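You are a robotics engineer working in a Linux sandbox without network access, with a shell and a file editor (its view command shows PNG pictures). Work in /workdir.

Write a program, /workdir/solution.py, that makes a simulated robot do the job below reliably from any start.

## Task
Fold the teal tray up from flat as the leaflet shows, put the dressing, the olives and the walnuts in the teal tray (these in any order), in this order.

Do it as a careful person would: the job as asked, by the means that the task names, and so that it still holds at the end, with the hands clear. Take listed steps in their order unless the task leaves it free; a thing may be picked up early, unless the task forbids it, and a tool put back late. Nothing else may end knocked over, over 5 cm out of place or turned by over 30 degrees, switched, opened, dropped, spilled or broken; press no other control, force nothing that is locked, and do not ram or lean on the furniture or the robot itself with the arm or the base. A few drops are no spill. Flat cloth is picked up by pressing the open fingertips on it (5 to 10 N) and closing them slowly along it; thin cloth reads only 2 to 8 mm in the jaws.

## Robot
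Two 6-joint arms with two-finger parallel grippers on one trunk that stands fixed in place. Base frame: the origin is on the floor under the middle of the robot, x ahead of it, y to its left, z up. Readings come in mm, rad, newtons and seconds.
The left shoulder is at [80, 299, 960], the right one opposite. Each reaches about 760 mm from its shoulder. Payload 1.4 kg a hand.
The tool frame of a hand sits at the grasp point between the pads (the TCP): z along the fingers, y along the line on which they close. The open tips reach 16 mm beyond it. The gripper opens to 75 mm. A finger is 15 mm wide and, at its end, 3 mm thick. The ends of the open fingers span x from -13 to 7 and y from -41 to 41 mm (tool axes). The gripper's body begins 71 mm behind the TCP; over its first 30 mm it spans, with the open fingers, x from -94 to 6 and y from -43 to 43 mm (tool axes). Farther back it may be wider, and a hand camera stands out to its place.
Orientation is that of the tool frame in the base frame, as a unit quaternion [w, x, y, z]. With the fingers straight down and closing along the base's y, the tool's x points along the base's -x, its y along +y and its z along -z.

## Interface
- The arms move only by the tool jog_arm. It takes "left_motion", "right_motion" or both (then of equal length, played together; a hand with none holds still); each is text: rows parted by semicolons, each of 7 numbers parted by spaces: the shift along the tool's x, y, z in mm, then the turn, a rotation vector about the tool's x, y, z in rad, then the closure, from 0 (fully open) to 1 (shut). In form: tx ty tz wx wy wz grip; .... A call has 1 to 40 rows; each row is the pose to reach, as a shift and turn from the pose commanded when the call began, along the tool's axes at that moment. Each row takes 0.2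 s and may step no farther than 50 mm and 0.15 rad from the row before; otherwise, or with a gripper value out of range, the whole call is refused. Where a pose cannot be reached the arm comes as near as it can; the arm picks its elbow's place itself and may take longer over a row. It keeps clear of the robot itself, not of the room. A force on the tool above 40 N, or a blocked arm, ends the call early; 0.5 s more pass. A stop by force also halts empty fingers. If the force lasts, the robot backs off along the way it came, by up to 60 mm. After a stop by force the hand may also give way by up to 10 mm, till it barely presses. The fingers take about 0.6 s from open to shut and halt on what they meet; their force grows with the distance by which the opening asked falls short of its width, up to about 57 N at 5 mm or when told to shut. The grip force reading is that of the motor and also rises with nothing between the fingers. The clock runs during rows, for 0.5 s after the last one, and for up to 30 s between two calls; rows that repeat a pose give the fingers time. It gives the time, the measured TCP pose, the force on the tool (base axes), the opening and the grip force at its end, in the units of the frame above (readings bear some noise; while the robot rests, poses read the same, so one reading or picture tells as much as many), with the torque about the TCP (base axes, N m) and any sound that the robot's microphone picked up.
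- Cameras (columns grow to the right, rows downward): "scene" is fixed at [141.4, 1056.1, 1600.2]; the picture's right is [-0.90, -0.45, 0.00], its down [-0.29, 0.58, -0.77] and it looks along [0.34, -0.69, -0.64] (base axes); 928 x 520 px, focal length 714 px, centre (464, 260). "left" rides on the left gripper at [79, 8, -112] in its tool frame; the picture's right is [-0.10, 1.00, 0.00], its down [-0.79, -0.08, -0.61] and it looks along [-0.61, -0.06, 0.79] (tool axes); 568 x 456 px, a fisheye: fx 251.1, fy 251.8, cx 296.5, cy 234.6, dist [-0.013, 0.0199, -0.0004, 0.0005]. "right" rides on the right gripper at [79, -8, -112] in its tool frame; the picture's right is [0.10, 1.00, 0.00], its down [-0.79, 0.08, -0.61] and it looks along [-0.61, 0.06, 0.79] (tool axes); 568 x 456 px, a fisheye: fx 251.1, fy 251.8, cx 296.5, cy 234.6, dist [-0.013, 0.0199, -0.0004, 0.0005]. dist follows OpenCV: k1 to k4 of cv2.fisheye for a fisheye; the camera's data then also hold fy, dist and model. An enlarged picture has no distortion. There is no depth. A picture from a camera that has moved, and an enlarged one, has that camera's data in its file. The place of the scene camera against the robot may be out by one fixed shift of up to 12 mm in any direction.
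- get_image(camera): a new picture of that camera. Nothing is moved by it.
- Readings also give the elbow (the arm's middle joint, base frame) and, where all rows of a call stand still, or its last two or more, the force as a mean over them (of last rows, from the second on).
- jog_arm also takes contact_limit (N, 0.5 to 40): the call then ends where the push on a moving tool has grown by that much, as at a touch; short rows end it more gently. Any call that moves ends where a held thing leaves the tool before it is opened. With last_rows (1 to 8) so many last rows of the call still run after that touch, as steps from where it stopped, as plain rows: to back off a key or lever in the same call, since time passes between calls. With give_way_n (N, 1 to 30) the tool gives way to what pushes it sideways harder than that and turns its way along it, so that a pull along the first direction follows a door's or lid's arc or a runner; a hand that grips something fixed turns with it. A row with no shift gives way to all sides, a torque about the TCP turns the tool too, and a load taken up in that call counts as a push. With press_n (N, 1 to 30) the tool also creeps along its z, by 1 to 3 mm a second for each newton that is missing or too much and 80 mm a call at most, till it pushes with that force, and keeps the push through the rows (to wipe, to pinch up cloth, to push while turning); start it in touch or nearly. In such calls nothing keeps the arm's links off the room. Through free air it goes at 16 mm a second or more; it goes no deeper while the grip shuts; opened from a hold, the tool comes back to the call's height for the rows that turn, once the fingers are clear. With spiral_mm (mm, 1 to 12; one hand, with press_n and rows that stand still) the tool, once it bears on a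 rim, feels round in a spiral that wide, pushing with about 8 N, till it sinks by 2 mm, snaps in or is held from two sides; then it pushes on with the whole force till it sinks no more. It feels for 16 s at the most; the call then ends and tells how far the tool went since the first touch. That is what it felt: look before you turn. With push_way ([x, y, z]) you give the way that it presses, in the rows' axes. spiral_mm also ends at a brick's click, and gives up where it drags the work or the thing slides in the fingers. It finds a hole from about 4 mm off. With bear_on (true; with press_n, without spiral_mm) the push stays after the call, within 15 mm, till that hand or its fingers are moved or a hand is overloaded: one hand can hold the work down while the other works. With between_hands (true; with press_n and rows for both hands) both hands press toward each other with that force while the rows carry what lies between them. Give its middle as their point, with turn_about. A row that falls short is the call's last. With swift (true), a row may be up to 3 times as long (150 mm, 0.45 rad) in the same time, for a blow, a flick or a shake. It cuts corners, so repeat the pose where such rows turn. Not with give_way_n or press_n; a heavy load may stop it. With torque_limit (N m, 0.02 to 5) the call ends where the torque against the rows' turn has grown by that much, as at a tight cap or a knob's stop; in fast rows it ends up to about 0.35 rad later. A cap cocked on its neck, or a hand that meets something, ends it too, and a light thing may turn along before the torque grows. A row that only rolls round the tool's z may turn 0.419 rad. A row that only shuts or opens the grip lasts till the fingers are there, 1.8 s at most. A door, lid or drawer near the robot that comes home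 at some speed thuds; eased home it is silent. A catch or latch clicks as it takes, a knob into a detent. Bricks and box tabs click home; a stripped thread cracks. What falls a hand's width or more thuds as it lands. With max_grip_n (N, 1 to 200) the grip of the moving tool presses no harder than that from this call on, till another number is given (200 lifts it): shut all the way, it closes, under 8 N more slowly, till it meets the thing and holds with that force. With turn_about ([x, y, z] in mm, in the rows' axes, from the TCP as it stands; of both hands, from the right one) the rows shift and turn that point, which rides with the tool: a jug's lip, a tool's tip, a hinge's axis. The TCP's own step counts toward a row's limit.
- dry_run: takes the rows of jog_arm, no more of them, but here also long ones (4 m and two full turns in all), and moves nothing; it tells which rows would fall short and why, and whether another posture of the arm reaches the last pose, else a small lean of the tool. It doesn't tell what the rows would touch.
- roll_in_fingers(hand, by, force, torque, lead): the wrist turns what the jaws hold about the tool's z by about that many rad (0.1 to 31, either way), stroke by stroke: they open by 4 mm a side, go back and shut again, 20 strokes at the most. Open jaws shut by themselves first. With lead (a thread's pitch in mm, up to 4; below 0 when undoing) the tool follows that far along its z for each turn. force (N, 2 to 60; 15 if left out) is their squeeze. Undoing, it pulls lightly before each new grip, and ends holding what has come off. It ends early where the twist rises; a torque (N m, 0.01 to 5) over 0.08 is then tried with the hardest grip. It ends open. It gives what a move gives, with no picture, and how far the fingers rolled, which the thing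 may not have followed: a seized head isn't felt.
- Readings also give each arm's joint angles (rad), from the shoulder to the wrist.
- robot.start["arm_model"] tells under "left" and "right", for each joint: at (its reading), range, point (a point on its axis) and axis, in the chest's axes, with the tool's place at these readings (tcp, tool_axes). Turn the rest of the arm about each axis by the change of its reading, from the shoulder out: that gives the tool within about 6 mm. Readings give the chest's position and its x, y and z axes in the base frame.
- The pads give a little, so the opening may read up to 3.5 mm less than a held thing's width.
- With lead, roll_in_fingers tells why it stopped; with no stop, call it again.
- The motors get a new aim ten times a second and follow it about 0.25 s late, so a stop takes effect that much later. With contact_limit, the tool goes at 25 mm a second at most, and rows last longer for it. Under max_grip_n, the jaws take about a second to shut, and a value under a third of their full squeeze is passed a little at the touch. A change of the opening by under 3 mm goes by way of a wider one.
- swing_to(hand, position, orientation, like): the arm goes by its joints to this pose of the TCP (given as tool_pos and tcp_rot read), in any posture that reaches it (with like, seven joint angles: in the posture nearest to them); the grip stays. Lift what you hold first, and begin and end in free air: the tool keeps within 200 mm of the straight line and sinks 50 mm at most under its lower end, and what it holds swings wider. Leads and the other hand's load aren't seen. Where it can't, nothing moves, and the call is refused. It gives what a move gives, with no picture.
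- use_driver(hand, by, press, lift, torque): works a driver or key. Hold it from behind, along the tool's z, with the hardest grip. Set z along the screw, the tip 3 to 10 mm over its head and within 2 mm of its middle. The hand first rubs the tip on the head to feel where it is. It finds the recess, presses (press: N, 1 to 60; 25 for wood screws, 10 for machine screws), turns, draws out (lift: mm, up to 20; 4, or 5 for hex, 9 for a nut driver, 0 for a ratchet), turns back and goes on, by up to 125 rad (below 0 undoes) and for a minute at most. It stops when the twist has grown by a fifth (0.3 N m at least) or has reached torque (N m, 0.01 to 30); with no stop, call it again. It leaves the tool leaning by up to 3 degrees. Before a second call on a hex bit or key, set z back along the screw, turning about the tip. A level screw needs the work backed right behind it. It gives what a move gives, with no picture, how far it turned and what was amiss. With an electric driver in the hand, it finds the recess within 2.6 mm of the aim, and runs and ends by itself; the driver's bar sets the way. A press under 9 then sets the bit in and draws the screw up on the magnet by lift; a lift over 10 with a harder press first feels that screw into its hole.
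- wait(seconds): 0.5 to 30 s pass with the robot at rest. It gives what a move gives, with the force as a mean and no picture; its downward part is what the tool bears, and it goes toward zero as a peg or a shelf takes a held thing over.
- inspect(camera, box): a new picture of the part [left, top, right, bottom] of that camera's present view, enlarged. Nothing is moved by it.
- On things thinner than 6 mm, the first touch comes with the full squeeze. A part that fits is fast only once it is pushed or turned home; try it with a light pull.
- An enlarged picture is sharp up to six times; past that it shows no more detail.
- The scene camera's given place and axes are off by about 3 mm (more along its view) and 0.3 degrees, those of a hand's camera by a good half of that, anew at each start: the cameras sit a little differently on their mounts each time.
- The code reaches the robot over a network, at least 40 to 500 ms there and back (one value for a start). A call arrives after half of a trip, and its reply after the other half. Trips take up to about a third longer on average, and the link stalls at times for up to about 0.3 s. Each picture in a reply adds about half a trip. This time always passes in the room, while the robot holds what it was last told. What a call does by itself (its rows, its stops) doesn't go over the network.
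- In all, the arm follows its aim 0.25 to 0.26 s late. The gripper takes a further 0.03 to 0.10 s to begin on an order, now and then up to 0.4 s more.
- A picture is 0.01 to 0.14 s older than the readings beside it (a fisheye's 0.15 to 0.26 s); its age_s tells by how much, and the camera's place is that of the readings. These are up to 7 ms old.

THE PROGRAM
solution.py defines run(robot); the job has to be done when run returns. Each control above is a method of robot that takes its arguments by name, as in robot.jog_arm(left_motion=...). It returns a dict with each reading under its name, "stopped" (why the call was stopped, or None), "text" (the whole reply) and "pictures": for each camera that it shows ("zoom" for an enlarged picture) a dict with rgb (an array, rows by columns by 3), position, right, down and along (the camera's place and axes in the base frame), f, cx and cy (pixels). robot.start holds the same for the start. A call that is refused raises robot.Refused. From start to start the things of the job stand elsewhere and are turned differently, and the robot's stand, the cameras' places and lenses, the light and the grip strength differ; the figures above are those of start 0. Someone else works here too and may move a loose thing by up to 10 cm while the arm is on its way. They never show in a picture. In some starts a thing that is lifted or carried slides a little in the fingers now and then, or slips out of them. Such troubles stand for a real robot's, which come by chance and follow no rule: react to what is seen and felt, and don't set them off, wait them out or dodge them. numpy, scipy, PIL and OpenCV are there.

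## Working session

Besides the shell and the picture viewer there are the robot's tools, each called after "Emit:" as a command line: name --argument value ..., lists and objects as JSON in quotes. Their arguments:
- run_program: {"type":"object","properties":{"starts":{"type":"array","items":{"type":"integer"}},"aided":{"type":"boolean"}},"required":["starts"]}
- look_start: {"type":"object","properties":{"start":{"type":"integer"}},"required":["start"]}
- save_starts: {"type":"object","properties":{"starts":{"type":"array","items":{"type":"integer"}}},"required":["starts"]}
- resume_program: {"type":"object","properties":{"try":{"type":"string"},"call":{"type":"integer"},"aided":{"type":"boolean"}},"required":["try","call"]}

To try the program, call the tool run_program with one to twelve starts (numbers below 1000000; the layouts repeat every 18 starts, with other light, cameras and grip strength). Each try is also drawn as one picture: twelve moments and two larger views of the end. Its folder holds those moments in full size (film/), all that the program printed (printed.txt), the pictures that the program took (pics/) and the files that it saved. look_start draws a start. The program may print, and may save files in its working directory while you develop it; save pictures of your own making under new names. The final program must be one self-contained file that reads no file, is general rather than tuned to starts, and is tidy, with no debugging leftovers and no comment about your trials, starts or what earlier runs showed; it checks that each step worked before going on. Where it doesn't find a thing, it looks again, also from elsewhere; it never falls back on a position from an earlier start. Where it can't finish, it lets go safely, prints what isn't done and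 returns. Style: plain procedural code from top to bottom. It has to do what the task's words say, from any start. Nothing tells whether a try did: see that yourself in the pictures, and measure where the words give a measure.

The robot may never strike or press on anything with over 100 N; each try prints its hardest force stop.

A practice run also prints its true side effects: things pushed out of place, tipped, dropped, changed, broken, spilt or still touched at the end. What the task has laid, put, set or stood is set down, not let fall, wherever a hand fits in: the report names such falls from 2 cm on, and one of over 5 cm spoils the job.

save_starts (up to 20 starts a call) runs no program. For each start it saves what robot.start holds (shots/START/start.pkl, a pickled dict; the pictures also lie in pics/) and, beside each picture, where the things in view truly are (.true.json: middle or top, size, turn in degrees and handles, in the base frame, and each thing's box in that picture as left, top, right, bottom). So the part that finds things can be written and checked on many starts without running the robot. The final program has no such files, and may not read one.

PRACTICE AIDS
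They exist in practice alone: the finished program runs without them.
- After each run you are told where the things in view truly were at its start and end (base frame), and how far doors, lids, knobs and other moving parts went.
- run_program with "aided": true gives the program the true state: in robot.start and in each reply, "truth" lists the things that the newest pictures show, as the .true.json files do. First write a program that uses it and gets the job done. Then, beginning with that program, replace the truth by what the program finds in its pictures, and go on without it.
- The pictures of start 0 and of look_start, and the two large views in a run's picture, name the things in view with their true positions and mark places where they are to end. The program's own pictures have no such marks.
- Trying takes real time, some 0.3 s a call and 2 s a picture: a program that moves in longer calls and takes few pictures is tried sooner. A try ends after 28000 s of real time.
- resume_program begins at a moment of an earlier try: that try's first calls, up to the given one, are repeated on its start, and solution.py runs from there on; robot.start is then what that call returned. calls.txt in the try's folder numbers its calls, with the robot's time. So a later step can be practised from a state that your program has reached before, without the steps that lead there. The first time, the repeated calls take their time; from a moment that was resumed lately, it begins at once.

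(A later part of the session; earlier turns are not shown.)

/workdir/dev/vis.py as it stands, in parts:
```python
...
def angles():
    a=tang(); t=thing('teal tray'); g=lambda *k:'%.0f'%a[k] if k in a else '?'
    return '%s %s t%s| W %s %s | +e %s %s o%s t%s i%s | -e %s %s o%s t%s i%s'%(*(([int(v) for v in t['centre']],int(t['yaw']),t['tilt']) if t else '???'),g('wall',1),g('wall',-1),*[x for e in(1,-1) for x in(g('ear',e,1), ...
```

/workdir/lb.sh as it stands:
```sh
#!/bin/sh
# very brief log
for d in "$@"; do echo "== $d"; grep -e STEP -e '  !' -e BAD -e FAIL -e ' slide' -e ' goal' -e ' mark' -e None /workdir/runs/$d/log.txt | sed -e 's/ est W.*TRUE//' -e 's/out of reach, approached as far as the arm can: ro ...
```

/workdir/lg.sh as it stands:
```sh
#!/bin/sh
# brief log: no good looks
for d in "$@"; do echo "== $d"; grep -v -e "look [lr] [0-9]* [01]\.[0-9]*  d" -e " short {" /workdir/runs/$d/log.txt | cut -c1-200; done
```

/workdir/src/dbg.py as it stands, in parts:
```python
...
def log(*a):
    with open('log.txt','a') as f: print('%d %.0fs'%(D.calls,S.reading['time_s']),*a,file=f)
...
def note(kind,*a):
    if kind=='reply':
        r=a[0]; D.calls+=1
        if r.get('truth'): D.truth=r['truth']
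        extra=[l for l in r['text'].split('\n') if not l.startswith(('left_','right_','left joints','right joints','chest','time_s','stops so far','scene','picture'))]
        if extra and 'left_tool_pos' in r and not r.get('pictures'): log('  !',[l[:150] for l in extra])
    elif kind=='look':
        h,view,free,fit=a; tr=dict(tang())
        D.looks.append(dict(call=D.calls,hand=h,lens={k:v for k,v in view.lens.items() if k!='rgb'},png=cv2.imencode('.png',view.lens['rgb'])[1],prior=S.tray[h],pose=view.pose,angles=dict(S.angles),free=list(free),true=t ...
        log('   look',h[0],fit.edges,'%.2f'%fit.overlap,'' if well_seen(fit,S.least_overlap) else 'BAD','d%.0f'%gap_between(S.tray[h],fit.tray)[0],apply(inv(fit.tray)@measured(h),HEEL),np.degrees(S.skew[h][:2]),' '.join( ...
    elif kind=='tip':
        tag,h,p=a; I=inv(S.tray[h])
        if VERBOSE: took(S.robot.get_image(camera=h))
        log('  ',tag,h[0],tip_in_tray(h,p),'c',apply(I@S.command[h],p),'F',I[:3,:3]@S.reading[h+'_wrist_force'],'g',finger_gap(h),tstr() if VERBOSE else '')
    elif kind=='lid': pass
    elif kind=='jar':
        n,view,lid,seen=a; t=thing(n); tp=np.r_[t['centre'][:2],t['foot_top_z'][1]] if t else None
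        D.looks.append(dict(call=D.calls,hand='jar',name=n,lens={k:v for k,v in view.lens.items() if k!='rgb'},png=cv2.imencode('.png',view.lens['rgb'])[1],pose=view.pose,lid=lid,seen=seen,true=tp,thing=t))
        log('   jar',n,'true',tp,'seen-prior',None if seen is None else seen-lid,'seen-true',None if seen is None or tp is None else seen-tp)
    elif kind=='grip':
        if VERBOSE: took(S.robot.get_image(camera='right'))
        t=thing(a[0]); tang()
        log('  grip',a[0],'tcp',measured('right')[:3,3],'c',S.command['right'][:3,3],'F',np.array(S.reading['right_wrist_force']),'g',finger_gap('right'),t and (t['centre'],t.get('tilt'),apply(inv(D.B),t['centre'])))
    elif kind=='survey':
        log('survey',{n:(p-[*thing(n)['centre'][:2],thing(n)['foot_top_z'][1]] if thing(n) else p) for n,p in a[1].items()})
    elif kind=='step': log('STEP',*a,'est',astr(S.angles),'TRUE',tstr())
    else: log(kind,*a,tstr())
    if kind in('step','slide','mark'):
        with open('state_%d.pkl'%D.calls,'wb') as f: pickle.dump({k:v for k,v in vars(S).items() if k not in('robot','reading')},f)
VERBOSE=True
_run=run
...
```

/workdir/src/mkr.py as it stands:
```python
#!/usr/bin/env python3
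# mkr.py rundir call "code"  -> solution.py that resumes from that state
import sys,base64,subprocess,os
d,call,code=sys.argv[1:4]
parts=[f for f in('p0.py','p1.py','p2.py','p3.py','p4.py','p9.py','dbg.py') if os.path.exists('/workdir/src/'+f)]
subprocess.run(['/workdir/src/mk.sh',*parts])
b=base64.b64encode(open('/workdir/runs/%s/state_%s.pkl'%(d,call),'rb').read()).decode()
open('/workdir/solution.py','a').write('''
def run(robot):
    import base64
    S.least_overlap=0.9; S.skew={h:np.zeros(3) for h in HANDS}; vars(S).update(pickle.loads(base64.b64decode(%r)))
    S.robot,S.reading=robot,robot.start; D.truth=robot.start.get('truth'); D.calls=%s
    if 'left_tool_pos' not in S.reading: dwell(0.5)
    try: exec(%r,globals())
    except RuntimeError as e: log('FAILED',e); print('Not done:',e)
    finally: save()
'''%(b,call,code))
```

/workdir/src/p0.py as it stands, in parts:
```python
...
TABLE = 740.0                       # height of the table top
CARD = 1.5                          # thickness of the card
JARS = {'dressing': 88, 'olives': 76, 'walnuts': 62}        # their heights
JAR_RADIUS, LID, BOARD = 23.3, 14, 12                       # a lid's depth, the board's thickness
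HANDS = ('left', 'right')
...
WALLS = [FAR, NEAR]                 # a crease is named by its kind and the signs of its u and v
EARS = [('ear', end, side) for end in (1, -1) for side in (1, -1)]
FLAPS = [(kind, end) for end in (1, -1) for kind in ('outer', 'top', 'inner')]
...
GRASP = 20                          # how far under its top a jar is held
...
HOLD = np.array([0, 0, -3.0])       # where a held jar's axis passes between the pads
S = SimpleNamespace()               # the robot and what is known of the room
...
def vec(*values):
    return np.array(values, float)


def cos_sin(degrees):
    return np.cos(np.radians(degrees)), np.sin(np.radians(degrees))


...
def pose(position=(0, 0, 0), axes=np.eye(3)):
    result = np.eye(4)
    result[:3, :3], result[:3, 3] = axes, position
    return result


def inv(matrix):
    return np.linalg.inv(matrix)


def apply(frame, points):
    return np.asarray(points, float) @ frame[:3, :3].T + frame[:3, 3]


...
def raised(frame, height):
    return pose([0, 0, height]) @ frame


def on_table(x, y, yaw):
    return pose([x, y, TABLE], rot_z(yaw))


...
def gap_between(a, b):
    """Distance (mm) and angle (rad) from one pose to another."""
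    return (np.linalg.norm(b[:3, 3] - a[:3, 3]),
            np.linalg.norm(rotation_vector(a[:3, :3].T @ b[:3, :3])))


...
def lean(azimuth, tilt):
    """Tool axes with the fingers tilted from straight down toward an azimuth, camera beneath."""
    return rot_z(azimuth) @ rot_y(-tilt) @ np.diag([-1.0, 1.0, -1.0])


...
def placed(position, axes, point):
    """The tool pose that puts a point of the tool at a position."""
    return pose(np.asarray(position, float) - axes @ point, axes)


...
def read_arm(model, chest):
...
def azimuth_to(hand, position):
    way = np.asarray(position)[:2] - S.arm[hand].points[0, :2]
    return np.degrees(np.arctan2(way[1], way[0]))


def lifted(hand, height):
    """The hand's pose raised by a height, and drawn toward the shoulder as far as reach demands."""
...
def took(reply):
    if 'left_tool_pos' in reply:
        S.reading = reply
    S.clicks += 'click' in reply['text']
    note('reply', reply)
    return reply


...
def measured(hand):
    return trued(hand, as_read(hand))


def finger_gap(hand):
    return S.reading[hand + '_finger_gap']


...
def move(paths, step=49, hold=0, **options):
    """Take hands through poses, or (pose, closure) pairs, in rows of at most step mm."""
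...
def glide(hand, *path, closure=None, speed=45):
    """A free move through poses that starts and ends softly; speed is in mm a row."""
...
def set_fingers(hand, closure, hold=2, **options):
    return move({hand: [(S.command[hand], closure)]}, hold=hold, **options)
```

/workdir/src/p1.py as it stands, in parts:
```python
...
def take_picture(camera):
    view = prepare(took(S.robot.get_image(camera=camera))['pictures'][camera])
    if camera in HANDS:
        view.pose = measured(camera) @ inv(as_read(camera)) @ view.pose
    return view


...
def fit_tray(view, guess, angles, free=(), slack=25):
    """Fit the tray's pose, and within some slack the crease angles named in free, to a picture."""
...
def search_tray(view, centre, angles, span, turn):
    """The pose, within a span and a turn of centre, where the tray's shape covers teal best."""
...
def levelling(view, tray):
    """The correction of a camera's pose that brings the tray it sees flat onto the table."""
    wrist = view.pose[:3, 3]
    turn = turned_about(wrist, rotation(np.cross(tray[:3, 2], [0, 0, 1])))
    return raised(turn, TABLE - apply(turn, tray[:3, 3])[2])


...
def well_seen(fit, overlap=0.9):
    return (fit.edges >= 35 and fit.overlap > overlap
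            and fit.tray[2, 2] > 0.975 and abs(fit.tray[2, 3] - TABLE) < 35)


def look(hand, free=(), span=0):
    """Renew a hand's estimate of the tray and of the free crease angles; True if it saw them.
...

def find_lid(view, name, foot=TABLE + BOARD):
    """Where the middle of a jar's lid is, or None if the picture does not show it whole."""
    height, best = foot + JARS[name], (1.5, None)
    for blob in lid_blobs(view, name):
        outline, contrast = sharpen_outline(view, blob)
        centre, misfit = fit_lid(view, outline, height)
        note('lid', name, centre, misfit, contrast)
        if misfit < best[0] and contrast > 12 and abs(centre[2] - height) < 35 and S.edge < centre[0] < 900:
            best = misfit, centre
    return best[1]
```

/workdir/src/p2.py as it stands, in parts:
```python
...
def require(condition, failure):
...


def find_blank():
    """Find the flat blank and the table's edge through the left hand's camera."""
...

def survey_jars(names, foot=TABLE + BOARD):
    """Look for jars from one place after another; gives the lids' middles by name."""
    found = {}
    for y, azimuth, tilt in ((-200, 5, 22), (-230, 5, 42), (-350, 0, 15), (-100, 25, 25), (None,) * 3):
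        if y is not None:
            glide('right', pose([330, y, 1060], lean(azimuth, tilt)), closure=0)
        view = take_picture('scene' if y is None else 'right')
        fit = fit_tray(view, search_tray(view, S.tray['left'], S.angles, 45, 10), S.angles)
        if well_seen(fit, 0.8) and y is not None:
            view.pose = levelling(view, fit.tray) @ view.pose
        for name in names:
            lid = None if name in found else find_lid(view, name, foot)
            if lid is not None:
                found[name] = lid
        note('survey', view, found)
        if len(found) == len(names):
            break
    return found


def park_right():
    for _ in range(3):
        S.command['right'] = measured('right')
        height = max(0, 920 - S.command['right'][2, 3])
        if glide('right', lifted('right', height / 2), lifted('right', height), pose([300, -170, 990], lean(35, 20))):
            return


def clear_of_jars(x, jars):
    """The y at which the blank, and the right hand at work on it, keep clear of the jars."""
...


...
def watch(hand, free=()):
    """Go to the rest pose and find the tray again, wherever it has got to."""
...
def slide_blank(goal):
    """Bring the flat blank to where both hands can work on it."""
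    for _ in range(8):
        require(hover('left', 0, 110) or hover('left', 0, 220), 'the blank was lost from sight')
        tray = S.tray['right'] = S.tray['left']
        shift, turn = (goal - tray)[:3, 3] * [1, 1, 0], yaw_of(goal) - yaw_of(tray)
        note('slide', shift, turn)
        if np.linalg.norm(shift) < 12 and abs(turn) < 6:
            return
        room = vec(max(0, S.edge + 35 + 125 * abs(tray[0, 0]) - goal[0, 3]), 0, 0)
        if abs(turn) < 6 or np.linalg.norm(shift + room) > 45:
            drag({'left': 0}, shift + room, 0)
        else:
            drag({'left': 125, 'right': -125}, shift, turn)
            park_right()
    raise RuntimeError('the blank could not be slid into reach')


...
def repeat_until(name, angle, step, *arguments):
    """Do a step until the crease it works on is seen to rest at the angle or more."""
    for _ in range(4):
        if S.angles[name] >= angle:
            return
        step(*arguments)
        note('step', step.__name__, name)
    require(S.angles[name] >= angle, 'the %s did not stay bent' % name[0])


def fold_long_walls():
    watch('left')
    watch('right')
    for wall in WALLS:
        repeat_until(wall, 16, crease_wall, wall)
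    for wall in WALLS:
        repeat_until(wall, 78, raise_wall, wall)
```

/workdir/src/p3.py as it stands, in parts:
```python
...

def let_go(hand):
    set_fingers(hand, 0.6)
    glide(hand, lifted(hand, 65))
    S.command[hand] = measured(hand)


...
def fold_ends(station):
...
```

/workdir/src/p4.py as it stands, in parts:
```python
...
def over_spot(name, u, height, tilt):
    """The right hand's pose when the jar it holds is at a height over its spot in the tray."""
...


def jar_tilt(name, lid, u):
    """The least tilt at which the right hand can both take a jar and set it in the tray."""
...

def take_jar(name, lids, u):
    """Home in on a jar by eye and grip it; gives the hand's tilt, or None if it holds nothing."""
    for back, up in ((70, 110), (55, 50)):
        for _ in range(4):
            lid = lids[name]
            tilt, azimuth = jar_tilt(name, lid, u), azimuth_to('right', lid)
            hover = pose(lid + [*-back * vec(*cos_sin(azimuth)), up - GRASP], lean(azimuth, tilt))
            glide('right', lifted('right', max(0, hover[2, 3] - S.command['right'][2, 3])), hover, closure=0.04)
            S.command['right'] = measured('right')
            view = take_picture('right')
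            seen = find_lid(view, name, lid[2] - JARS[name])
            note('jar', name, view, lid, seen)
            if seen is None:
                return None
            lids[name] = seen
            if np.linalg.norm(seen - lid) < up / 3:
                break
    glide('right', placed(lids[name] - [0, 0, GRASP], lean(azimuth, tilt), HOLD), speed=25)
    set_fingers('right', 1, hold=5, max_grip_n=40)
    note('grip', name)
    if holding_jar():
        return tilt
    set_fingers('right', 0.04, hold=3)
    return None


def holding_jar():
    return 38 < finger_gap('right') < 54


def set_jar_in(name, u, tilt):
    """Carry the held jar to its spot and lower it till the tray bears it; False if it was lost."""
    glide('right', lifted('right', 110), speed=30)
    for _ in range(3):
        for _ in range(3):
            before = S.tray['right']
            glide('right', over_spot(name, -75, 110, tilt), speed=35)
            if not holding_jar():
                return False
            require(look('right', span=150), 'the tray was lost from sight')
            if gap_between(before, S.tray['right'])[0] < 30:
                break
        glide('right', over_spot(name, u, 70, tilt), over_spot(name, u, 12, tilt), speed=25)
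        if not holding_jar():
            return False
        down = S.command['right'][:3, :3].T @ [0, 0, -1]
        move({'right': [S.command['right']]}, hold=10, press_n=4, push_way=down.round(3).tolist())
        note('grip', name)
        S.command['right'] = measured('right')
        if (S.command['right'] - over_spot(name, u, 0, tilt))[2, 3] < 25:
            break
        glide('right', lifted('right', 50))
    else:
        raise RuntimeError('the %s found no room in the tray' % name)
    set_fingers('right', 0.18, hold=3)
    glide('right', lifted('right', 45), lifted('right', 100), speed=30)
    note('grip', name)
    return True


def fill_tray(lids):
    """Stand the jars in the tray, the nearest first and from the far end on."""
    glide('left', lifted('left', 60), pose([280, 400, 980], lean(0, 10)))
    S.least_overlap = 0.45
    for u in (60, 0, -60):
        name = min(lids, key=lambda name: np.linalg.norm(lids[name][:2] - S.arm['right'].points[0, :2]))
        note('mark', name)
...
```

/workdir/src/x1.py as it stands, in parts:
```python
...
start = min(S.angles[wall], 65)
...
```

```bash
cd /workdir/src; python3 - <<'E'
s=open('p2.py').read()
a=s.index('def survey_jars'); b=s.index('def park_right')
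s=s[:a]+'''def survey_jars(names, found):
    """Look from one place after another till found has the middle of each named jar's lid."""
    for y, azimuth, tilt in ((-200, 5, 22), (-230, 5, 42), (-350, 0, 15), (-100, 25, 25), (50, 35, 15), (None,) * 3):
        if all(name in found for name in names):
            break
        if y is not None:
            glide('right', pose([330, y, 1060], lean(azimuth, tilt)), closure=0)
        view = take_picture('scene' if y is None else 'right')
        fit = fit_tray(view, search_tray(view, S.tray['left'], S.angles, 45, 10), S.angles)
        if well_seen(fit, 0.8) and y is not None:
            view.pose = levelling(view, fit.tray) @ view.pose
        found = {**find_lids(view, names), **found}
        note('survey', view, found)
    return found


'''+s[b:]
s=s.replace('''def fold_long_walls():
    watch('left')
    watch('right')
    for wall in WALLS:
        repeat_until(wall, 16, crease_wall, wall)
    for wall in WALLS:
        repeat_until(wall, 78, raise_wall, wall)
''','''def at_station(station, step, wall):
    """Do a step on a wall, after sliding the blank back into reach if it has strayed."""
    distance, angle = gap_between(S.tray['left'], station)
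    if distance > 50 or angle > 0.3:
        park_right()
        slide_blank(station)
    step(wall)


def fold_long_walls(station):
    slide_blank(station)
    for step, angle in ((crease_wall, 16), (raise_wall, 78)):
        for wall in WALLS:
            repeat_until(wall, angle, at_station, station, step, wall)
''')
s=s.replace('''        if np.linalg.norm(shift) < 12 and abs(turn) < 6:
            return
''','''        if np.linalg.norm(shift) < 12 and abs(turn) < 6:
            for hand in HANDS:
                watch(hand)
            return
''')
s=s.replace("    for _ in range(4):\n        if S.angles[name] >= angle:","    for _ in range(6):\n        if S.angles[name] >= angle:")
open('p2.py','w').write(s)

s=open('p1.py').read()
s=s.replace('''            best = misfit, centre
    return best[1]
''','''            best = misfit, centre
    return best[1]


def find_lids(view, names, foot=TABLE + BOARD):
    lids = {name: find_lid(view, name, foot) for name in names}
    return {name: lid for name, lid in lids.items() if lid is not None}
''').replace("def find_lid(view, name, foot=TABLE + BOARD):","def find_lid(view, name, foot):")
open('p1.py','w').write(s)

s=open('p4.py').read()
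a=s.index('def take_jar')
s=s[:a]+'''def holding_jar():
    return S.closure['right'] == 1 and 38 < finger_gap('right') < 54


def take_jar(name, lid, u):
    """Home in on a jar by eye and grip it; gives the hand's tilt, or None if it holds nothing."""
    for back, up in ((70, 110), (55, 50)):
        for _ in range(4):
            tilt, azimuth = jar_tilt(name, lid, u), azimuth_to('right', lid)
            hover = pose(lid + [*-back * vec(*cos_sin(azimuth)), up - GRASP], lean(azimuth, tilt))
            glide('right', lifted('right', max(0, hover[2, 3] - S.command['right'][2, 3])), hover, closure=0.04)
            S.command['right'] = measured('right')
            view = take_picture('right')
            expected, lid = lid, find_lid(view, name, lid[2] - JARS[name])
            note('jar', name, view, expected, lid)
            if lid is None:
                return None
            if np.linalg.norm(lid - expected) < up / 3:
                break
    S.grasp = placed(lid - [0, 0, GRASP], lean(azimuth, tilt), HOLD)
    glide('right', S.grasp, speed=25)
    set_fingers('right', 1, hold=5, max_grip_n=40)
    note('grip', name)
    return tilt if holding_jar() else None


def lower_jar(goal):
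    """Lower the held jar till something bears it; True if that is no higher than the goal."""
    if not (glide('right', raised(goal, 70), raised(goal, 12), speed=25) and holding_jar()):
        return False
    down = S.command['right'][:3, :3].T @ [0, 0, -1]
    move({'right': [S.command['right']]}, hold=10, press_n=4, push_way=down.round(3).tolist())
    S.command['right'] = measured('right')
    return (S.command['right'] - goal)[2, 3] < 25


def release_jar():
    set_fingers('right', min(0.18, S.closure['right']), hold=3)
    glide('right', lifted('right', 45), lifted('right', 100), speed=30)


def set_jar_in(name, u, tilt):
    """Carry the held jar over the tray and stand it on its spot, unless it is lost on the way."""
    for _ in range(6):
        glide('right', lifted('right', max(0, over_spot(name, u, 122, tilt)[2, 3] - S.command['right'][2, 3])), speed=30)
        before = S.tray['right']
        if holding_jar():
            glide('right', over_spot(name, -75, 110, tilt), speed=35)
        note('grip', name)
        if not holding_jar():
            return
        require(look('right', span=150), 'the tray was lost from sight')
        if gap_between(before, S.tray['right'])[0] < 30 and lower_jar(over_spot(name, u, 0, tilt)):
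            return
    raise RuntimeError('the %s found no room in the tray' % name)


def in_tray(name, lid):
    u, v, z = apply(inv(S.tray['right']), lid)
    return abs(u) < 100 and abs(v) < 45 and abs(z - JARS[name]) < 25


def fill_tray():
    """Stand the jars in the tray, the nearest first and from the far end on."""
    glide('left', lifted('left', 60), pose([280, 400, 980], lean(0, 10)))
    S.least_overlap, lids = 0.45, {}
    for _ in range(10):
        lids = survey_jars(S.waiting, lids)
        S.waiting = [name for name in S.waiting if not (name in lids and in_tray(name, lids[name]))]
        seen = [name for name in S.waiting if name in lids]
        if not seen:
            break
        name = min(seen, key=lambda name: np.linalg.norm(lids[name][:2] - S.arm['right'].points[0, :2]))
        u = 60 * (len(S.waiting) - 2)
        note('mark', name)
        tilt = take_jar(name, lids[name], u)
        if tilt:
            set_jar_in(name, u, tilt)
        note('grip', name)
        release_jar()
        look('right', span=150 * bool(tilt))
        lids = find_lids(take_picture('right'), [name], TABLE + CARD)
        note('grip', name)
    require(not S.waiting, 'not every jar was found and seen to stand in the tray')
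    park_right()


'''
open('p4.py','w').write(s)

open('p9.py','w').write('''# ------------------------------------------------------------------- the job

def begin(robot):
    S.robot, S.reading, S.clicks = robot, robot.start, 0
    chest = np.array(robot.start['chest position'])
    S.arm = {hand: read_arm(robot.start['arm_model'][hand], chest) for hand in HANDS}
    S.skew = {hand: np.zeros(3) for hand in HANDS}
    S.command = {hand: measured(hand) for hand in HANDS}
    S.closure = dict.fromkeys(HANDS, 0.0)
    S.angles = dict.fromkeys(WALLS + EARS + FLAPS, 0.0)
    S.least_overlap, S.folded, S.waiting = 0.9, False, list(JARS)


def give_up(failure):
    """Say what is left undone, put a held jar back and take both hands away."""
    left = ['folding the tray'] * (not S.folded) + ['putting in the ' + name for name in S.waiting]
    print('Not done: %s (%s)' % (', '.join(left), failure))
    if holding_jar():
        lower_jar(S.grasp)
        release_jar()
    for hand in HANDS:
        let_go(hand)


def run(robot):
    begin(robot)
    try:
        find_blank()
        x = max(S.edge + 107, 345)
        y = clear_of_jars(x, survey_jars(JARS, {}))
        note('goal', S.edge, x, y)
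        fold_long_walls(on_table(x, y, 93))
        fold_ends(on_table(max(S.edge + 70, 350), y, 78))
        S.folded = True
        fill_tray()
    except (RuntimeError, robot.Refused) as failure:
        give_up(failure)
''')
s=open('p3.py').read()
s=s.replace("""def let_go(hand):
    set_fingers(hand, 0.6)""","""def let_go(hand):
    set_fingers(hand, min(0.6, S.closure[hand]))""")
open('p3.py','w').write(s)
s=open('dbg.py').read().replace("VERBOSE=True","VERBOSE=False")
s=s.replace("elif kind=='step': log('STEP',*a,","elif kind=='step': log('STEP',a[1],")
s=s.replace("        if VERBOSE: took(S.robot.get_image(camera='right'))\n","")
open('dbg.py','w').write(s)
E
sed -i 's/S.least_overlap=0.9; /S.least_overlap=0.9; S.folded=False; S.waiting=list(JARS); /' mkr.py
./b.sh
```

```text
(no output)
```

Emit:
run_program --starts '[9,17,7,1,14,6]' --aided true

```text
start 9: the program ran to its end; ended at 297 s after 168 calls; force stops 0; side effects: none; picture: runs/073_start9/film.png
truly, at the start (base frame, mm): teal tray middle [440.0, 118.0, 741.0], turned 82.0 degrees; dressing middle [433.0, -237.0, 796.0], turned 107.0 degrees; teal tray inside top [436.0, 118.0, 742.0], turned 82.0 degrees; olives middle [462.0, -163.0, 790.0], turned 115.0 degrees; walnuts middle [491.0, -88.0, 783.0], turned 123.0 degrees; teal tray back wall middle [373.0, 127.0, 741.0], turned to -0.0 degrees (shut 90.0, open 0.0); teal tray left back ear middle [359.0, 5.0, 741.0], turned to 0.0 degrees (shut 90.0, open 0.0); teal tray left outer wall middle [423.0, -8.0, 741.0], turned to -0.0 degrees (shut 90.0, open 0.0); teal tray right back ear middle [392.0, 248.0, 741.0], turned to -0.0 degrees (shut 90.0, open 0.0); teal tray left wall top middle [419.0, -31.0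, 741.0], turned to 0.0 degrees (shut 90.0, open 0.0); teal tray left inner wall middle [416.0, -54.0, 741.0], turned to 0.0 degrees (shut 90.0, open 0.0); teal tray front wall middle [506.0, 109.0, 741.0], turned to -0.0 degrees (shut 90.0, open 0.0); teal tray right outer wall middle [457.0, 244.0, 741.0], turned to 0.0 degrees (shut 90.0, open 0.0); teal tray left front ear middle [488.0, -12.0, 741.0], turned to 0.0 degrees (shut 90.0, open 0.0); teal tray right wall top middle [460.0, 267.0, 741.0], turned to -0.0 degrees (shut 90.0, open 0.0); teal tray right inner wall middle [463.0, 289.0, 741.0], turned to -0.0 degrees (shut 90.0, open 0.0)
truly, at the end (base frame, mm): teal tray middle [429.0, 182.0, 741.0], turned 94.0 degrees; dressing middle [433.0, -237.0, 796.0], turned 107.0 degrees; teal tray inside top [425.0, 182.0, 742.0], turned 94.0 degrees; walnuts middle [491.0, -88.0, 783.0], turned 123.0 degrees; teal tray left outer wall middle [438.0, 56.0, 741.0], turned to 0.2 degrees (shut 90.0, open 0.0); teal tray right outer wall middle [419.0, 309.0, 741.0], turned to 0.3 degrees (shut 90.0, open 0.0); teal tray left wall top middle [440.0, 32.0, 741.0], turned to 0.9 degrees (shut 90.0, open 0.0); teal tray right wall top middle [417.0, 332.0, 741.0], turned to 0.6 degrees (shut 90.0, open 0.0); teal tray left back ear middle [373.0, 55.0, 741.0], turned to 0.3 degrees (shut 90.0, open 0.0); teal tray left front ear middle [503.0, 65.0, 741.0], turned to 0.6 degrees (shut 90.0, open 0.0); teal tray right back ear middle [354.0, 300.0, 741.0], turned to 0.5 degrees (shut 90.0, open 0.0); teal tray right front ear middle [485.0, 309.0, 741.0], turned to 0.4 degrees (shut 90.0, open 0.0); teal tray left inner wall middle [441.0, 10.0, 742.0], turned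 to 0.0 degrees (shut 90.0, open 0.0); teal tray right inner wall middle [416.0, 355.0, 742.0], turned to -0.0 degrees (shut 90.0, open 0.0); teal tray back wall middle [362.0, 177.0, 741.0], turned to 0.5 degrees (shut 90.0, open 0.0); teal tray front wall middle [496.0, 187.0, 741.0], turned to 0.0 degrees (shut 90.0, open 0.0)
truly, parts that move: teal tray back wall turns from 90 (shut) to 0 (open) degrees: -0 at the start, -0.2 to 1.2 on the way, 0.5 at the end; teal tray left back ear turns from 90 (shut) to 0 (open) degrees: 0 at the start, 0 to 0.3 on the way, 0.3 at the end; teal tray left outer wall turns from 90 (shut) to 0 (open) degrees: -0 at the start, -0.1 to 0.3 on the way, 0.2 at the end; teal tray right back ear turns from 90 (shut) to 0 (open) degrees: -0 at the start, -0 to 0.7 on the way, 0.5 at the end; teal tray left wall top turns from 90 (shut) to 0 (open) degrees: 0 at the start, 0 to 1.1 on the way, 0.9 at the end; teal tray left inner wall turns from 90 (shut) to 0 (open) degrees: 0 at the start, 0 to 0 on the way, 0 at the end; teal tray front wall turns from 90 (shut) to 0 (open) degrees: -0 at the start, -0 to 0.3 on the way, 0 at the end; teal tray right outer wall turns from 90 (shut) to 0 (open) degrees: 0 at the start, 0 to 0.3 on the way, 0.3 at the end
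Not done: folding the tray, putting in the dressing, putting in the olives, putting in the walnuts (the wall did not stay bent)

start 17: the program ran to its end; ended at 955 s after 526 calls; force stops 1, the hardest at 46 N; side effects: none; picture: runs/073_start17/film.png
truly, at the start (base frame, mm): teal tray middle [442.0, 24.0, 741.0], turned -36.0 degrees; dressing middle [527.0, -262.0, 796.0], turned 8.0 degrees; teal tray inside top [444.0, 27.0, 742.0], turned -36.0 degrees; olives middle [597.0, -301.0, 790.0], turned 16.0 degrees; walnuts middle [666.0, -341.0, 783.0], turned 24.0 degrees; teal tray left wall top middle [320.0, 112.0, 741.0], turned to -0.0 degrees (shut 90.0, open 0.0); teal tray left outer wall middle [339.0, 98.0, 741.0], turned to 0.0 degrees (shut 90.0, open 0.0); teal tray left inner wall middle [302.0, 125.0, 741.0], turned to -0.0 degrees (shut 90.0, open 0.0); teal tray left front ear middle [304.0, 42.0, 741.0], turned to 0.0 degrees (shut 90.0, open 0.0); teal tray left back ear middle [381.0, 148.0, 741.0], turned to 0.0 degrees (shut 90.0, open 0.0); teal tray front wall middle [403.0, -31.0, 741.0], turned to -0.0 degrees (shut 90.0, open 0.0); teal tray back wall middle [481.0, 78.0, 741.0], turned to -0.0 degrees (shut 90.0, open 0.0); teal tray right outer wall middle [545.0, -50.0, 741.0], turned to 0.0 degrees (shut 90.0, open 0.0); teal tray right front ear middle [503.0, -101.0, 741.0], turned to 0.0 degrees (shut 90.0, open 0.0); teal tray right back ear middle [580.0, 5.0, 741.0], turned to 0.0 degrees (shut 90.0, open 0.0); teal tray right wall top middle [564.0, -64.0, 741.0], turned to -0.0 degrees (shut 90.0, open 0.0)
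truly, at the end (base frame, mm): teal tray middle [362.0, 150.0, 741.0], turned -103.0 degrees; dressing middle [373.0, 201.0, 786.0], turned 71.0 degrees; teal tray inside top [366.0, 149.0, 742.0], turned -103.0 degrees; olives middle [597.0, -301.0, 790.0], turned 16.0 degrees; walnuts middle [666.0, -341.0, 783.0], turned 24.0 degrees; prep board middle [597.0, -301.0, 746.0], turned 60.0 degrees; teal tray left wall top middle [385.0, 251.0, 783.0], turned to 91.4 degrees (shut 90.0, open 0.0); teal tray left outer wall middle [386.0, 253.0, 762.0], turned to 89.3 degrees (shut 90.0, open 0.0); teal tray front wall middle [317.0, 160.0, 762.0], turned to 89.6 degrees (shut 90.0, open 0.0); teal tray back wall middle [406.0, 140.0, 762.0], turned to 91.3 degrees (shut 90.0, open 0.0); teal tray right wall top middle [339.0, 49.0, 783.0], turned to 89.6 degrees (shut 90.0, open 0.0)
truly, parts that move: teal tray left wall top turns from 90 (shut) to 0 (open) degrees: -0 at the start, -0 to 103 on the way, 91.4 at the end; teal tray left outer wall turns from 90 (shut) to 0 (open) degrees: 0 at the start, -0.1 to 90.7 on the way, 89.3 at the end; teal tray left inner wall turns from 90 (shut) to 0 (open) degrees: -0 at the start, -0 to 105.7 on the way, 87.7 at the end; teal tray left front ear turns from 90 (shut) to 0 (open) degrees: 0 at the start, -25.5 to 172 on the way, 89.4 at the end; teal tray left back ear turns from 90 (shut) to 0 (open) degrees: 0 at the start, -14.3 to 163.2 on the way, 89.4 at the end; teal tray front wall turns from 90 (shut) to 0 (open) degrees: -0 at the start, -0.1 to 147.8 on the way, 89.6 at the end; teal tray back wall turns from 90 (shut) to 0 (open) degrees: -0 at the start, -0 to 144.2 on the way, 91.3 at the end; teal tray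 right outer wall turns from 90 (shut) to 0 (open) degrees: 0 at the start, 0 to 90.7 on the way, 89.3 at the end
Not done: putting in the olives, putting in the walnuts (not every jar was found and seen to stand in the tray)

start 7: the program ran to its end; ended at 905 s after 427 calls; force stops 1, the hardest at 56 N; side effects: none; picture: runs/073_start7/film.png
truly, at the start (base frame, mm): teal tray middle [329.0, 133.0, 741.0], turned 44.0 degrees; dressing middle [361.0, -265.0, 796.0], turned 50.0 degrees; teal tray inside top [326.0, 136.0, 742.0], turned 44.0 degrees; olives middle [440.0, -248.0, 790.0], turned 58.0 degrees; walnuts middle [518.0, -231.0, 783.0], turned 66.0 degrees; teal tray back wall middle [283.0, 182.0, 741.0], turned to -0.0 degrees (shut 90.0, open 0.0); teal tray right outer wall middle [421.0, 221.0, 741.0], turned to 0.0 degrees (shut 90.0, open 0.0); teal tray right back ear middle [372.0, 265.0, 741.0], turned to 0.0 degrees (shut 90.0, open 0.0); teal tray front wall middle [376.0, 85.0, 741.0], turned to -0.0 degrees (shut 90.0, open 0.0); teal tray right wall top middle [438.0, 238.0, 741.0], turned to -0.0 degrees (shut 90.0, open 0.0); teal tray right front ear middle [463.0, 171.0, 741.0], turned to 0.0 degrees (shut 90.0, open 0.0); teal tray right inner wall middle [454.0, 253.0, 741.0], turned to -0.0 degrees (shut 90.0, open 0.0); teal tray left outer wall middle [238.0, 46.0, 741.0], turned to 0.0 degrees (shut 90.0, open 0.0); teal tray left back ear middle [196.0, 96.0, 741.0], turned to 0.0 degrees (shut 90.0, open 0.0); teal tray left front ear middle [286.0, 1.0, 741.0], turned to 0.0 degrees (shut 90.0, open 0.0); teal tray left wall top middle [221.0, 29.0, 741.0], turned to -0.0 degrees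 (shut 90.0, open 0.0)
truly, at the end (base frame, mm): teal tray middle [378.0, 146.0, 741.0], turned 81.0 degrees; dressing middle [361.0, -265.0, 796.0], turned 50.0 degrees; teal tray inside top [374.0, 147.0, 742.0], turned 81.0 degrees; olives middle [440.0, -248.0, 790.0], turned 58.0 degrees; walnuts middle [518.0, -231.0, 783.0], turned 66.0 degrees; teal tray right front ear middle [421.0, 248.0, 760.0], turned to 79.1 degrees (shut 90.0, open 0.0); teal tray right back ear middle [364.0, 268.0, 760.0], turned to 41.9 degrees (shut 90.0, open 0.0); teal tray front wall middle [423.0, 139.0, 762.0], turned to 89.6 degrees (shut 90.0, open 0.0); teal tray back wall middle [333.0, 153.0, 762.0], turned to 91.8 degrees (shut 90.0, open 0.0); teal tray right outer wall middle [398.0, 272.0, 741.0], turned to 0.4 degrees (shut 90.0, open 0.0); teal tray right wall top middle [401.0, 294.0, 742.0], turned to 22.9 degrees (shut 90.0, open 0.0); teal tray right inner wall middle [404.0, 315.0, 752.0], turned to 1.1 degrees (shut 90.0, open 0.0); teal tray left wall top middle [361.0, 44.0, 783.0], turned to 90.6 degrees (shut 90.0, open 0.0); teal tray left inner wall middle [362.0, 47.0, 763.0], turned to 88.4 degrees (shut 90.0, open 0.0); teal tray left outer wall middle [361.0, 42.0, 762.0], turned to 89.3 degrees (shut 90.0, open 0.0); teal tray left front ear middle [388.0, 40.0, 760.0], turned to 89.4 degrees (shut 90.0, open 0.0)
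truly, parts that move: teal tray back wall turns from 90 (shut) to 0 (open) degrees: -0 at the start, -0 to 146.6 on the way, 91.8 at the end; teal tray right outer wall turns from 90 (shut) to 0 (open) degrees: 0 at the start, -0.1 to 2.1 on the way, 0.4 at the end; teal tray right back ear turns from 90 (shut) to 0 (open) degrees: 0 at the start, -22 to 42.6 on the way, 41.9 at the end; teal tray front wall turns from 90 (shut) to 0 (open) degrees: -0 at the start, -0 to 147 on the way, 89.6 at the end; teal tray right wall top turns from 90 (shut) to 0 (open) degrees: -0 at the start, -0 to 43.6 on the way, 22.9 at the end; teal tray right front ear turns from 90 (shut) to 0 (open) degrees: 0 at the start, -23.1 to 141.9 on the way, 79.1 at the end; teal tray right inner wall turns from 90 (shut) to 0 (open) degrees: -0 at the start, -0 to 1.3 on the way, 1.1 at the end; teal tray left outer wall turns from 90 (shut) to 0 (open) degrees: 0 at the start, -0.1 to 90.8 on the way, 89.3 at the end
Not done: folding the tray, putting in the dressing, putting in the olives, putting in the walnuts (the outer did not stay bent)

start 1: the program ran to its end; ended at 348 s after 187 calls; force stops 1, the hardest at 40 N; side effects: none; picture: runs/073_start1/film.png
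truly, at the start (base frame, mm): teal tray middle [381.0, 89.0, 741.0], turned -50.0 degrees; dressing middle [462.0, -272.0, 796.0], turned -159.0 degrees; teal tray inside top [384.0, 91.0, 742.0], turned -50.0 degrees; olives middle [385.0, -248.0, 790.0], turned -151.0 degrees; walnuts middle [309.0, -225.0, 783.0], turned -143.0 degrees; teal tray left outer wall middle [299.0, 186.0, 741.0], turned to 0.0 degrees (shut 90.0, open 0.0); teal tray left front ear middle [252.0, 140.0, 741.0], turned to 0.0 degrees (shut 90.0, open 0.0); teal tray left wall top middle [284.0, 203.0, 741.0], turned to -0.0 degrees (shut 90.0, open 0.0); teal tray front wall middle [330.0, 45.0, 741.0], turned to -0.0 degrees (shut 90.0, open 0.0); teal tray left inner wall middle [269.0, 221.0, 741.0], turned to -0.0 degrees (shut 90.0, open 0.0); teal tray left back ear middle [352.0, 225.0, 741.0], turned to 0.0 degrees (shut 90.0, open 0.0); teal tray back wall middle [432.0, 132.0, 741.0], turned to -0.0 degrees (shut 90.0, open 0.0); teal tray right front ear middle [411.0, -47.0, 741.0], turned to 0.0 degrees (shut 90.0, open 0.0); teal tray right outer wall middle [463.0, -8.0, 741.0], turned to 0.0 degrees (shut 90.0, open 0.0); prep board middle [385.0, -248.0, 746.0], turned -107.0 degrees; teal tray right back ear middle [510.0, 38.0, 741.0], turned to 0.0 degrees (shut 90.0, open 0.0)
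truly, at the end (base frame, mm): teal tray middle [349.0, 137.0, 741.0], turned -103.0 degrees; dressing middle [462.0, -272.0, 796.0], turned -159.0 degrees; teal tray inside top [353.0, 136.0, 742.0], turned -103.0 degrees; olives middle [385.0, -248.0, 790.0], turned -151.0 degrees; walnuts middle [309.0, -225.0, 783.0], turned -143.0 degrees; teal tray front wall middle [303.0, 147.0, 762.0], turned to 88.6 degrees (shut 90.0, open 0.0); teal tray right front ear middle [273.0, 29.0, 760.0], turned to -12.6 degrees (shut 90.0, open 0.0); teal tray left front ear middle [326.0, 267.0, 760.0], turned to -12.6 degrees (shut 90.0, open 0.0); teal tray back wall middle [392.0, 127.0, 762.0], turned to 94.9 degrees (shut 90.0, open 0.0); teal tray left back ear middle [429.0, 241.0, 761.0], turned to -38.0 degrees (shut 90.0, open 0.0); teal tray left outer wall middle [376.0, 261.0, 741.0], turned to 0.1 degrees (shut 90.0, open 0.0); teal tray left wall top middle [381.0, 284.0, 741.0], turned to 0.9 degrees (shut 90.0, open 0.0); teal tray left inner wall middle [386.0, 306.0, 742.0], turned to -0.0 degrees (shut 90.0, open 0.0); teal tray right outer wall middle [321.0, 13.0, 741.0], turned to 0.4 degrees (shut 90.0, open 0.0); teal tray right back ear middle [378.0, 9.0, 761.0], turned to -38.0 degrees (shut 90.0, open 0.0); teal tray right wall top middle [316.0, -10.0, 741.0], turned to 1.0 degrees (shut 90.0, open 0.0)
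truly, parts that move: teal tray left outer wall turns from 90 (shut) to 0 (open) degrees: 0 at the start, 0 to 1 on the way, 0.1 at the end; teal tray left front ear turns from 90 (shut) to 0 (open) degrees: 0 at the start, -27.7 to 0.5 on the way, -12.6 at the end; teal tray left wall top turns from 90 (shut) to 0 (open) degrees: -0 at the start, -0 to 1.2 on the way, 0.9 at the end; teal tray front wall turns from 90 (shut) to 0 (open) degrees: -0 at the start, -0 to 149.3 on the way, 88.6 at the end; teal tray left inner wall turns from 90 (shut) to 0 (open) degrees: -0 at the start, -0 to -0 on the way, -0 at the end; teal tray left back ear turns from 90 (shut) to 0 (open) degrees: 0 at the start, -71.9 to 1 on the way, -38 at the end; teal tray back wall turns from 90 (shut) to 0 (open) degrees: -0 at the start, -0 to 160.7 on the way, 94.9 at the end; teal tray right front ear turns from 90 (shut) to 0 (open) degrees: 0 at the start, -27.7 to 0.5 on the way, -12.6 at the end
Not done: folding the tray, putting in the dressing, putting in the olives, putting in the walnuts (a wall of the tray could not be taken hold of)

start 14: the program ran to its end; ended at 1004 s after 443 calls; force stops 0; side effects: none; picture: runs/073_start14/film.png
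truly, at the start (base frame, mm): teal tray middle [371.0, -4.0, 741.0], turned -76.0 degrees; dressing middle [418.0, -269.0, 796.0], turned -73.0 degrees; teal tray inside top [375.0, -3.0, 742.0], turned -76.0 degrees; olives middle [389.0, -344.0, 790.0], turned -65.0 degrees; walnuts middle [360.0, -418.0, 783.0], turned -57.0 degrees; teal tray front wall middle [306.0, -20.0, 741.0], turned to -0.0 degrees (shut 90.0, open 0.0); teal tray left front ear middle [277.0, 99.0, 741.0], turned to 0.0 degrees (shut 90.0, open 0.0); teal tray left outer wall middle [340.0, 119.0, 741.0], turned to 0.0 degrees (shut 90.0, open 0.0); teal tray left wall top middle [334.0, 142.0, 741.0], turned to -0.0 degrees (shut 90.0, open 0.0); teal tray left inner wall middle [328.0, 164.0, 741.0], turned to -0.0 degrees (shut 90.0, open 0.0); teal tray back wall middle [436.0, 13.0, 741.0], turned to -0.0 degrees (shut 90.0, open 0.0); teal tray left back ear middle [404.0, 131.0, 741.0], turned to 0.0 degrees (shut 90.0, open 0.0); teal tray right front ear middle [338.0, -139.0, 741.0], turned to 0.0 degrees (shut 90.0, open 0.0); teal tray right outer wall middle [402.0, -127.0, 741.0], turned to 0.0 degrees (shut 90.0, open 0.0); teal tray right wall top middle [408.0, -150.0, 741.0], turned to -0.0 degrees (shut 90.0, open 0.0); teal tray right back ear middle [464.0, -107.0, 741.0], turned to 0.0 degrees (shut 90.0, open 0.0)
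truly, at the end (base frame, mm): teal tray middle [351.0, 144.0, 741.0], turned -100.0 degrees; dressing middle [338.0, 79.0, 786.0], turned -10.0 degrees; teal tray inside top [355.0, 143.0, 742.0], turned -100.0 degrees; olives middle [344.0, 139.0, 780.0], turned 21.0 degrees; walnuts middle [354.0, 200.0, 773.0], turned 38.0 degrees; teal tray left wall top middle [370.0, 246.0, 783.0], turned to 87.9 degrees (shut 90.0, open 0.0); teal tray left outer wall middle [370.0, 248.0, 762.0], turned to 89.3 degrees (shut 90.0, open 0.0); teal tray left inner wall middle [369.0, 243.0, 763.0], turned to 91.1 degrees (shut 90.0, open 0.0); teal tray right wall top middle [333.0, 42.0, 783.0], turned to 88.5 degrees (shut 90.0, open 0.0); prep board middle [389.0, -343.0, 746.0], turned -21.0 degrees; teal tray right outer wall middle [333.0, 40.0, 762.0], turned to 89.3 degrees (shut 90.0, open 0.0); teal tray right inner wall middle [334.0, 45.0, 763.0], turned to 90.5 degrees (shut 90.0, open 0.0); teal tray right front ear middle [307.0, 47.0, 760.0], turned to 89.3 degrees (shut 90.0, open 0.0); teal tray front wall middle [306.0, 152.0, 762.0], turned to 89.2 degrees (shut 90.0, open 0.0); teal tray back wall middle [397.0, 136.0, 762.0], turned to 90.5 degrees (shut 90.0, open 0.0)
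truly, parts that move: teal tray front wall turns from 90 (shut) to 0 (open) degrees: -0 at the start, -0.1 to 149.6 on the way, 89.2 at the end; teal tray left front ear turns from 90 (shut) to 0 (open) degrees: 0 at the start, -27.7 to 172 on the way, 89.5 at the end; teal tray left outer wall turns from 90 (shut) to 0 (open) degrees: 0 at the start, 0 to 90.8 on the way, 89.3 at the end; teal tray left wall top turns from 90 (shut) to 0 (open) degrees: -0 at the start, -0 to 103.2 on the way, 87.9 at the end; teal tray left inner wall turns from 90 (shut) to 0 (open) degrees: -0 at the start, -0 to 98 on the way, 91.1 at the end; teal tray back wall turns from 90 (shut) to 0 (open) degrees: -0 at the start, -0 to 142.3 on the way, 90.5 at the end; teal tray left back ear turns from 90 (shut) to 0 (open) degrees: 0 at the start, -10.3 to 168.4 on the way, 89.4 at the end; teal tray right front ear turns from 90 (shut) to 0 (open) degrees: 0 at the start, -27.7 to 164.6 on the way, 89.3 at the end

start 6: the program ran to its end; ended at 826 s after 429 calls; force stops 0; side effects: none; picture: runs/073_start6/film.png
truly, at the start (base frame, mm): teal tray middle [499.0, 143.0, 741.0], turned -47.0 degrees; dressing middle [490.0, -166.0, 796.0], turned 56.0 degrees; teal tray inside top [502.0, 145.0, 742.0], turned -47.0 degrees; olives middle [566.0, -141.0, 790.0], turned 64.0 degrees; walnuts middle [642.0, -115.0, 783.0], turned 72.0 degrees; teal tray left front ear middle [367.0, 188.0, 741.0], turned to 0.0 degrees (shut 90.0, open 0.0); teal tray front wall middle [450.0, 97.0, 741.0], turned to -0.0 degrees (shut 90.0, open 0.0); teal tray left outer wall middle [412.0, 236.0, 741.0], turned to 0.0 degrees (shut 90.0, open 0.0); teal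 tray left wall top middle [396.0, 253.0, 741.0], turned to -0.0 degrees (shut 90.0, open 0.0); teal tray left inner wall middle [381.0, 269.0, 741.0], turned to -0.0 degrees (shut 90.0, open 0.0); teal tray left back ear middle [463.0, 277.0, 741.0], turned to 0.0 degrees (shut 90.0, open 0.0); teal tray back wall middle [548.0, 189.0, 741.0], turned to -0.0 degrees (shut 90.0, open 0.0); teal tray right front ear middle [534.0, 9.0, 741.0], turned to 0.0 degrees (shut 90.0, open 0.0); teal tray right outer wall middle [585.0, 50.0, 741.0], turned to 0.0 degrees (shut 90.0, open 0.0); teal tray right wall top middle [601.0, 33.0, 741.0], turned to -0.0 degrees (shut 90.0, open 0.0); teal tray right back ear middle [630.0, 98.0, 741.0], turned to 0.0 degrees (shut 90.0, open 0.0)
truly, at the end (base frame, mm): teal tray middle [369.0, 144.0, 741.0], turned -104.0 degrees; dressing middle [378.0, 191.0, 786.0], turned 105.0 degrees; teal tray inside top [373.0, 143.0, 742.0], turned -104.0 degrees; olives middle [369.0, 130.0, 780.0], turned 113.0 degrees; walnuts middle [353.0, 78.0, 773.0], turned 122.0 degrees; teal tray left wall top middle [394.0, 244.0, 783.0], turned to 92.0 degrees (shut 90.0, open 0.0); teal tray left outer wall middle [395.0, 247.0, 762.0], turned to 89.3 degrees (shut 90.0, open 0.0); teal tray left inner wall middle [393.0, 242.0, 762.0], turned to 87.0 degrees (shut 90.0, open 0.0); teal tray right wall top middle [344.0, 43.0, 783.0], turned to 94.6 degrees (shut 90.0, open 0.0); teal tray right outer wall middle [344.0, 41.0, 762.0], turned to 89.4 degrees (shut 90.0, open 0.0); teal tray right inner wall middle [345.0, 46.0, 762.0], turned to 84.4 degrees (shut 90.0, open 0.0); teal tray front wall middle [325.0, 155.0, 762.0], turned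 to 91.1 degrees (shut 90.0, open 0.0); prep board middle [566.0, -141.0, 746.0], turned 108.0 degrees; teal tray back wall middle [413.0, 133.0, 762.0], turned to 90.8 degrees (shut 90.0, open 0.0)
truly, parts that move: teal tray left front ear turns from 90 (shut) to 0 (open) degrees: 0 at the start, -18.7 to 172 on the way, 89.4 at the end; teal tray front wall turns from 90 (shut) to 0 (open) degrees: -0 at the start, -0.1 to 145.5 on the way, 91.1 at the end; teal tray left outer wall turns from 90 (shut) to 0 (open) degrees: 0 at the start, -0.1 to 90.7 on the way, 89.3 at the end; teal tray left wall top turns from 90 (shut) to 0 (open) degrees: -0 at the start, -0 to 101.1 on the way, 92 at the end; teal tray left inner wall turns from 90 (shut) to 0 (open) degrees: -0 at the start, -0 to 108 on the way, 87 at the end; teal tray left back ear turns from 90 (shut) to 0 (open) degrees: 0 at the start, -13.2 to 162.6 on the way, 89.4 at the end; teal tray back wall turns from 90 (shut) to 0 (open) degrees: -0 at the start, -0 to 143.7 on the way, 90.8 at the end; teal tray right front ear turns from 90 (shut) to 0 (open) degrees: 0 at the start, -18.7 to 164.7 on the way, 89.4 at the end
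```

```bash
cd /workdir; ./lg.sh 073_start9 | cut -c1-140 | head -40; ./lb.sh 073_start1 | cut -c1-150
```

```text
== 073_start9
3 4s survey {'dressing': array([ 3., -4., -2.]), 'olives': array([ 7., -4., -3.]), 'walnuts': array([13., -3., -7.])}
3 4s goal 312.0 419.0 184.08097718149725 (440 118 y82 t0) W -0 -0
5 8s slide [-19.  60.  -0.] 10.640463644139757 (440 118 y82 t0) W -0 -0
17 26s slide [-7. 12. -0.] 10.101674137070745 (429 169 y83 t0) W 0 0
33 55s slide [-4. -7. -0.] 0.25842566199654016 (425 186 y93 t0) W 0 0
52 84s    push r [-74.  85.  -1.] c [-72.  59.  -6.] F [ 1.  6. 12.] g 56.7 
54 93s    top r [-66.  -5. 117.] c [-66.  -7. 119.] F [-2.  1. -0.] g 9.4 
60 103s STEP ('wall', -1) est W -0 -0 |0 0 o0 t0 i0 |0 0 o0 t0 i0 TRUE (426 186 y93 t0) W 0 1
72 120s    push r [-72.  85.  -1.] c [-72.  58.  -5.] F [-0.  7.  7.] g 56.7 
74 130s    top r [-66.  -6. 119.] c [-66.  -7. 120.] F [ 0.  0. -1.] g 9.2 
80 140s STEP ('wall', -1) est W -0 -1 |0 0 o0 t0 i0 |0 0 o0 t0 i0 TRUE (426 185 y93 t0) W 0 0
92 156s    push r [-73.  86.  -1.] c [-72.  58.  -5.] F [-3. 10. 10.] g 56.4 
94 166s    top r [-68.  -6. 119.] c [-66.  -7. 120.] F [-1.  0.  0.] g 10.3 
100 176s STEP ('wall', -1) est W -0 -0 |0 0 o0 t0 i0 |0 0 o0 t0 i0 TRUE (427 185 y93 t0) W 0 0
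114 195s    push r [-73.  85.  -2.] c [-72.  58.  -6.] F [-2.  7.  9.] g 56.7 
115 200s   ! ["right hand out of reach, approached as far as the arm can: row 22 (row 22: the arm can't take that pose from this posture; sh
116 205s    top r [-66.  -4. 118.] c [-66.  -7. 119.] F [-0.  1.  0.] g 10.3 
122 215s STEP ('wall', -1) est W -0 -0 |0 0 o0 t0 i0 |0 0 o0 t0 i0 TRUE (427 184 y94 t0) W 0 0
134 231s    push r [-72.  86.  -1.] c [-72.  58.  -5.] F [-2.  8. 11.] g 56.7 
136 241s    top r [-66.  -6. 119.] c [-66.  -7. 120.] F [-1.  1.  1.] g 9.4 
142 251s STEP ('wall', -1) est W -0 -0 |0 0 o0 t0 i0 |0 0 o0 t0 i0 TRUE (428 183 y94 t0) W 0 0
156 269s    push r [-73.  85.  -1.] c [-72.  58.  -5.] F [ 0.  6. 10.] g 56.7 
157 274s   ! ["right hand out of reach, approached as far as the arm can: row 22 (row 22: the arm can't take that pose from this posture; sh
158 279s    top r [-67.  -4. 117.] c [-66.  -7. 119.] F [ 0. -1.  0.] g 9.9 
164 289s STEP ('wall', -1) est W -1 -0 |0 0 o0 t0 i0 |0 0 o0 t0 i0 TRUE (429 182 y94 t0) W 0 0
== 073_start1
3 5s goal 208.0 345 140 (381 89 y130 t0) W -0 -0
5 8s slide [-35.  56.  -0.] -37.172343694076346 (381 89 y130 t0) W -0 -0
13 22s   ! ['stopped in row 2 (left hand): the force on the tool passed its limit at 40 N (the readings are from after the stop); the commanded pose i
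17 27s slide [-21.  15.  -0.] -36.913172292670396 (367 130 y130 t0) W 0 0
34 59s slide [ 2. -3. -0.] -3.9472972479237 (344 147 y97 t0) W 0 0
58 105s STEP ('wall', -1) (344 146 y98 t0) W 0 0
82 146s STEP ('wall', -1) (345 146 y98 t0) W 0 0
100 181s STEP ('wall', -1) (349 146 y96 t0) W 31 1
120 217s STEP ('wall', 1) (348 147 y96 t0) W 37 24
140 257s STEP ('wall', -1) (348 147 y96 t0) W 95 24 |-38 0 o0 t1 i-0 |-38 0 o0 t1 i-0
158 297s STEP ('wall', 1) (348 148 y96 t0) W 95 89 |-38 -13 o0 t1 i-0 |-38 -13 o0 t1 i-0
159 301s mark bring [ 2. -9. -0.] -18.666967210248217 (348 148 y96 t0) W 95 89 |-38 -13 o0 t1 i-0 |-38 -13 o0 t1 i-0
171 320s mark bring [ 3.  4. -0.] 0.024389812904829 (349 137 y77 t0) W 95 89 |-38 -13 o0 t1 i-0 |-38 -13 o0 t1 i-0
179 336s    look r 106 0.90 BAD d5 [-35.  44.  64.] [-3.  3.] 
181 338s    look r 98 0.89 BAD d5 [-37.  43.  60.] [-3.  3.] 
183 340s    look r 104 0.89 BAD d4 [-37.  42.  60.] [-3.  3.] 
```

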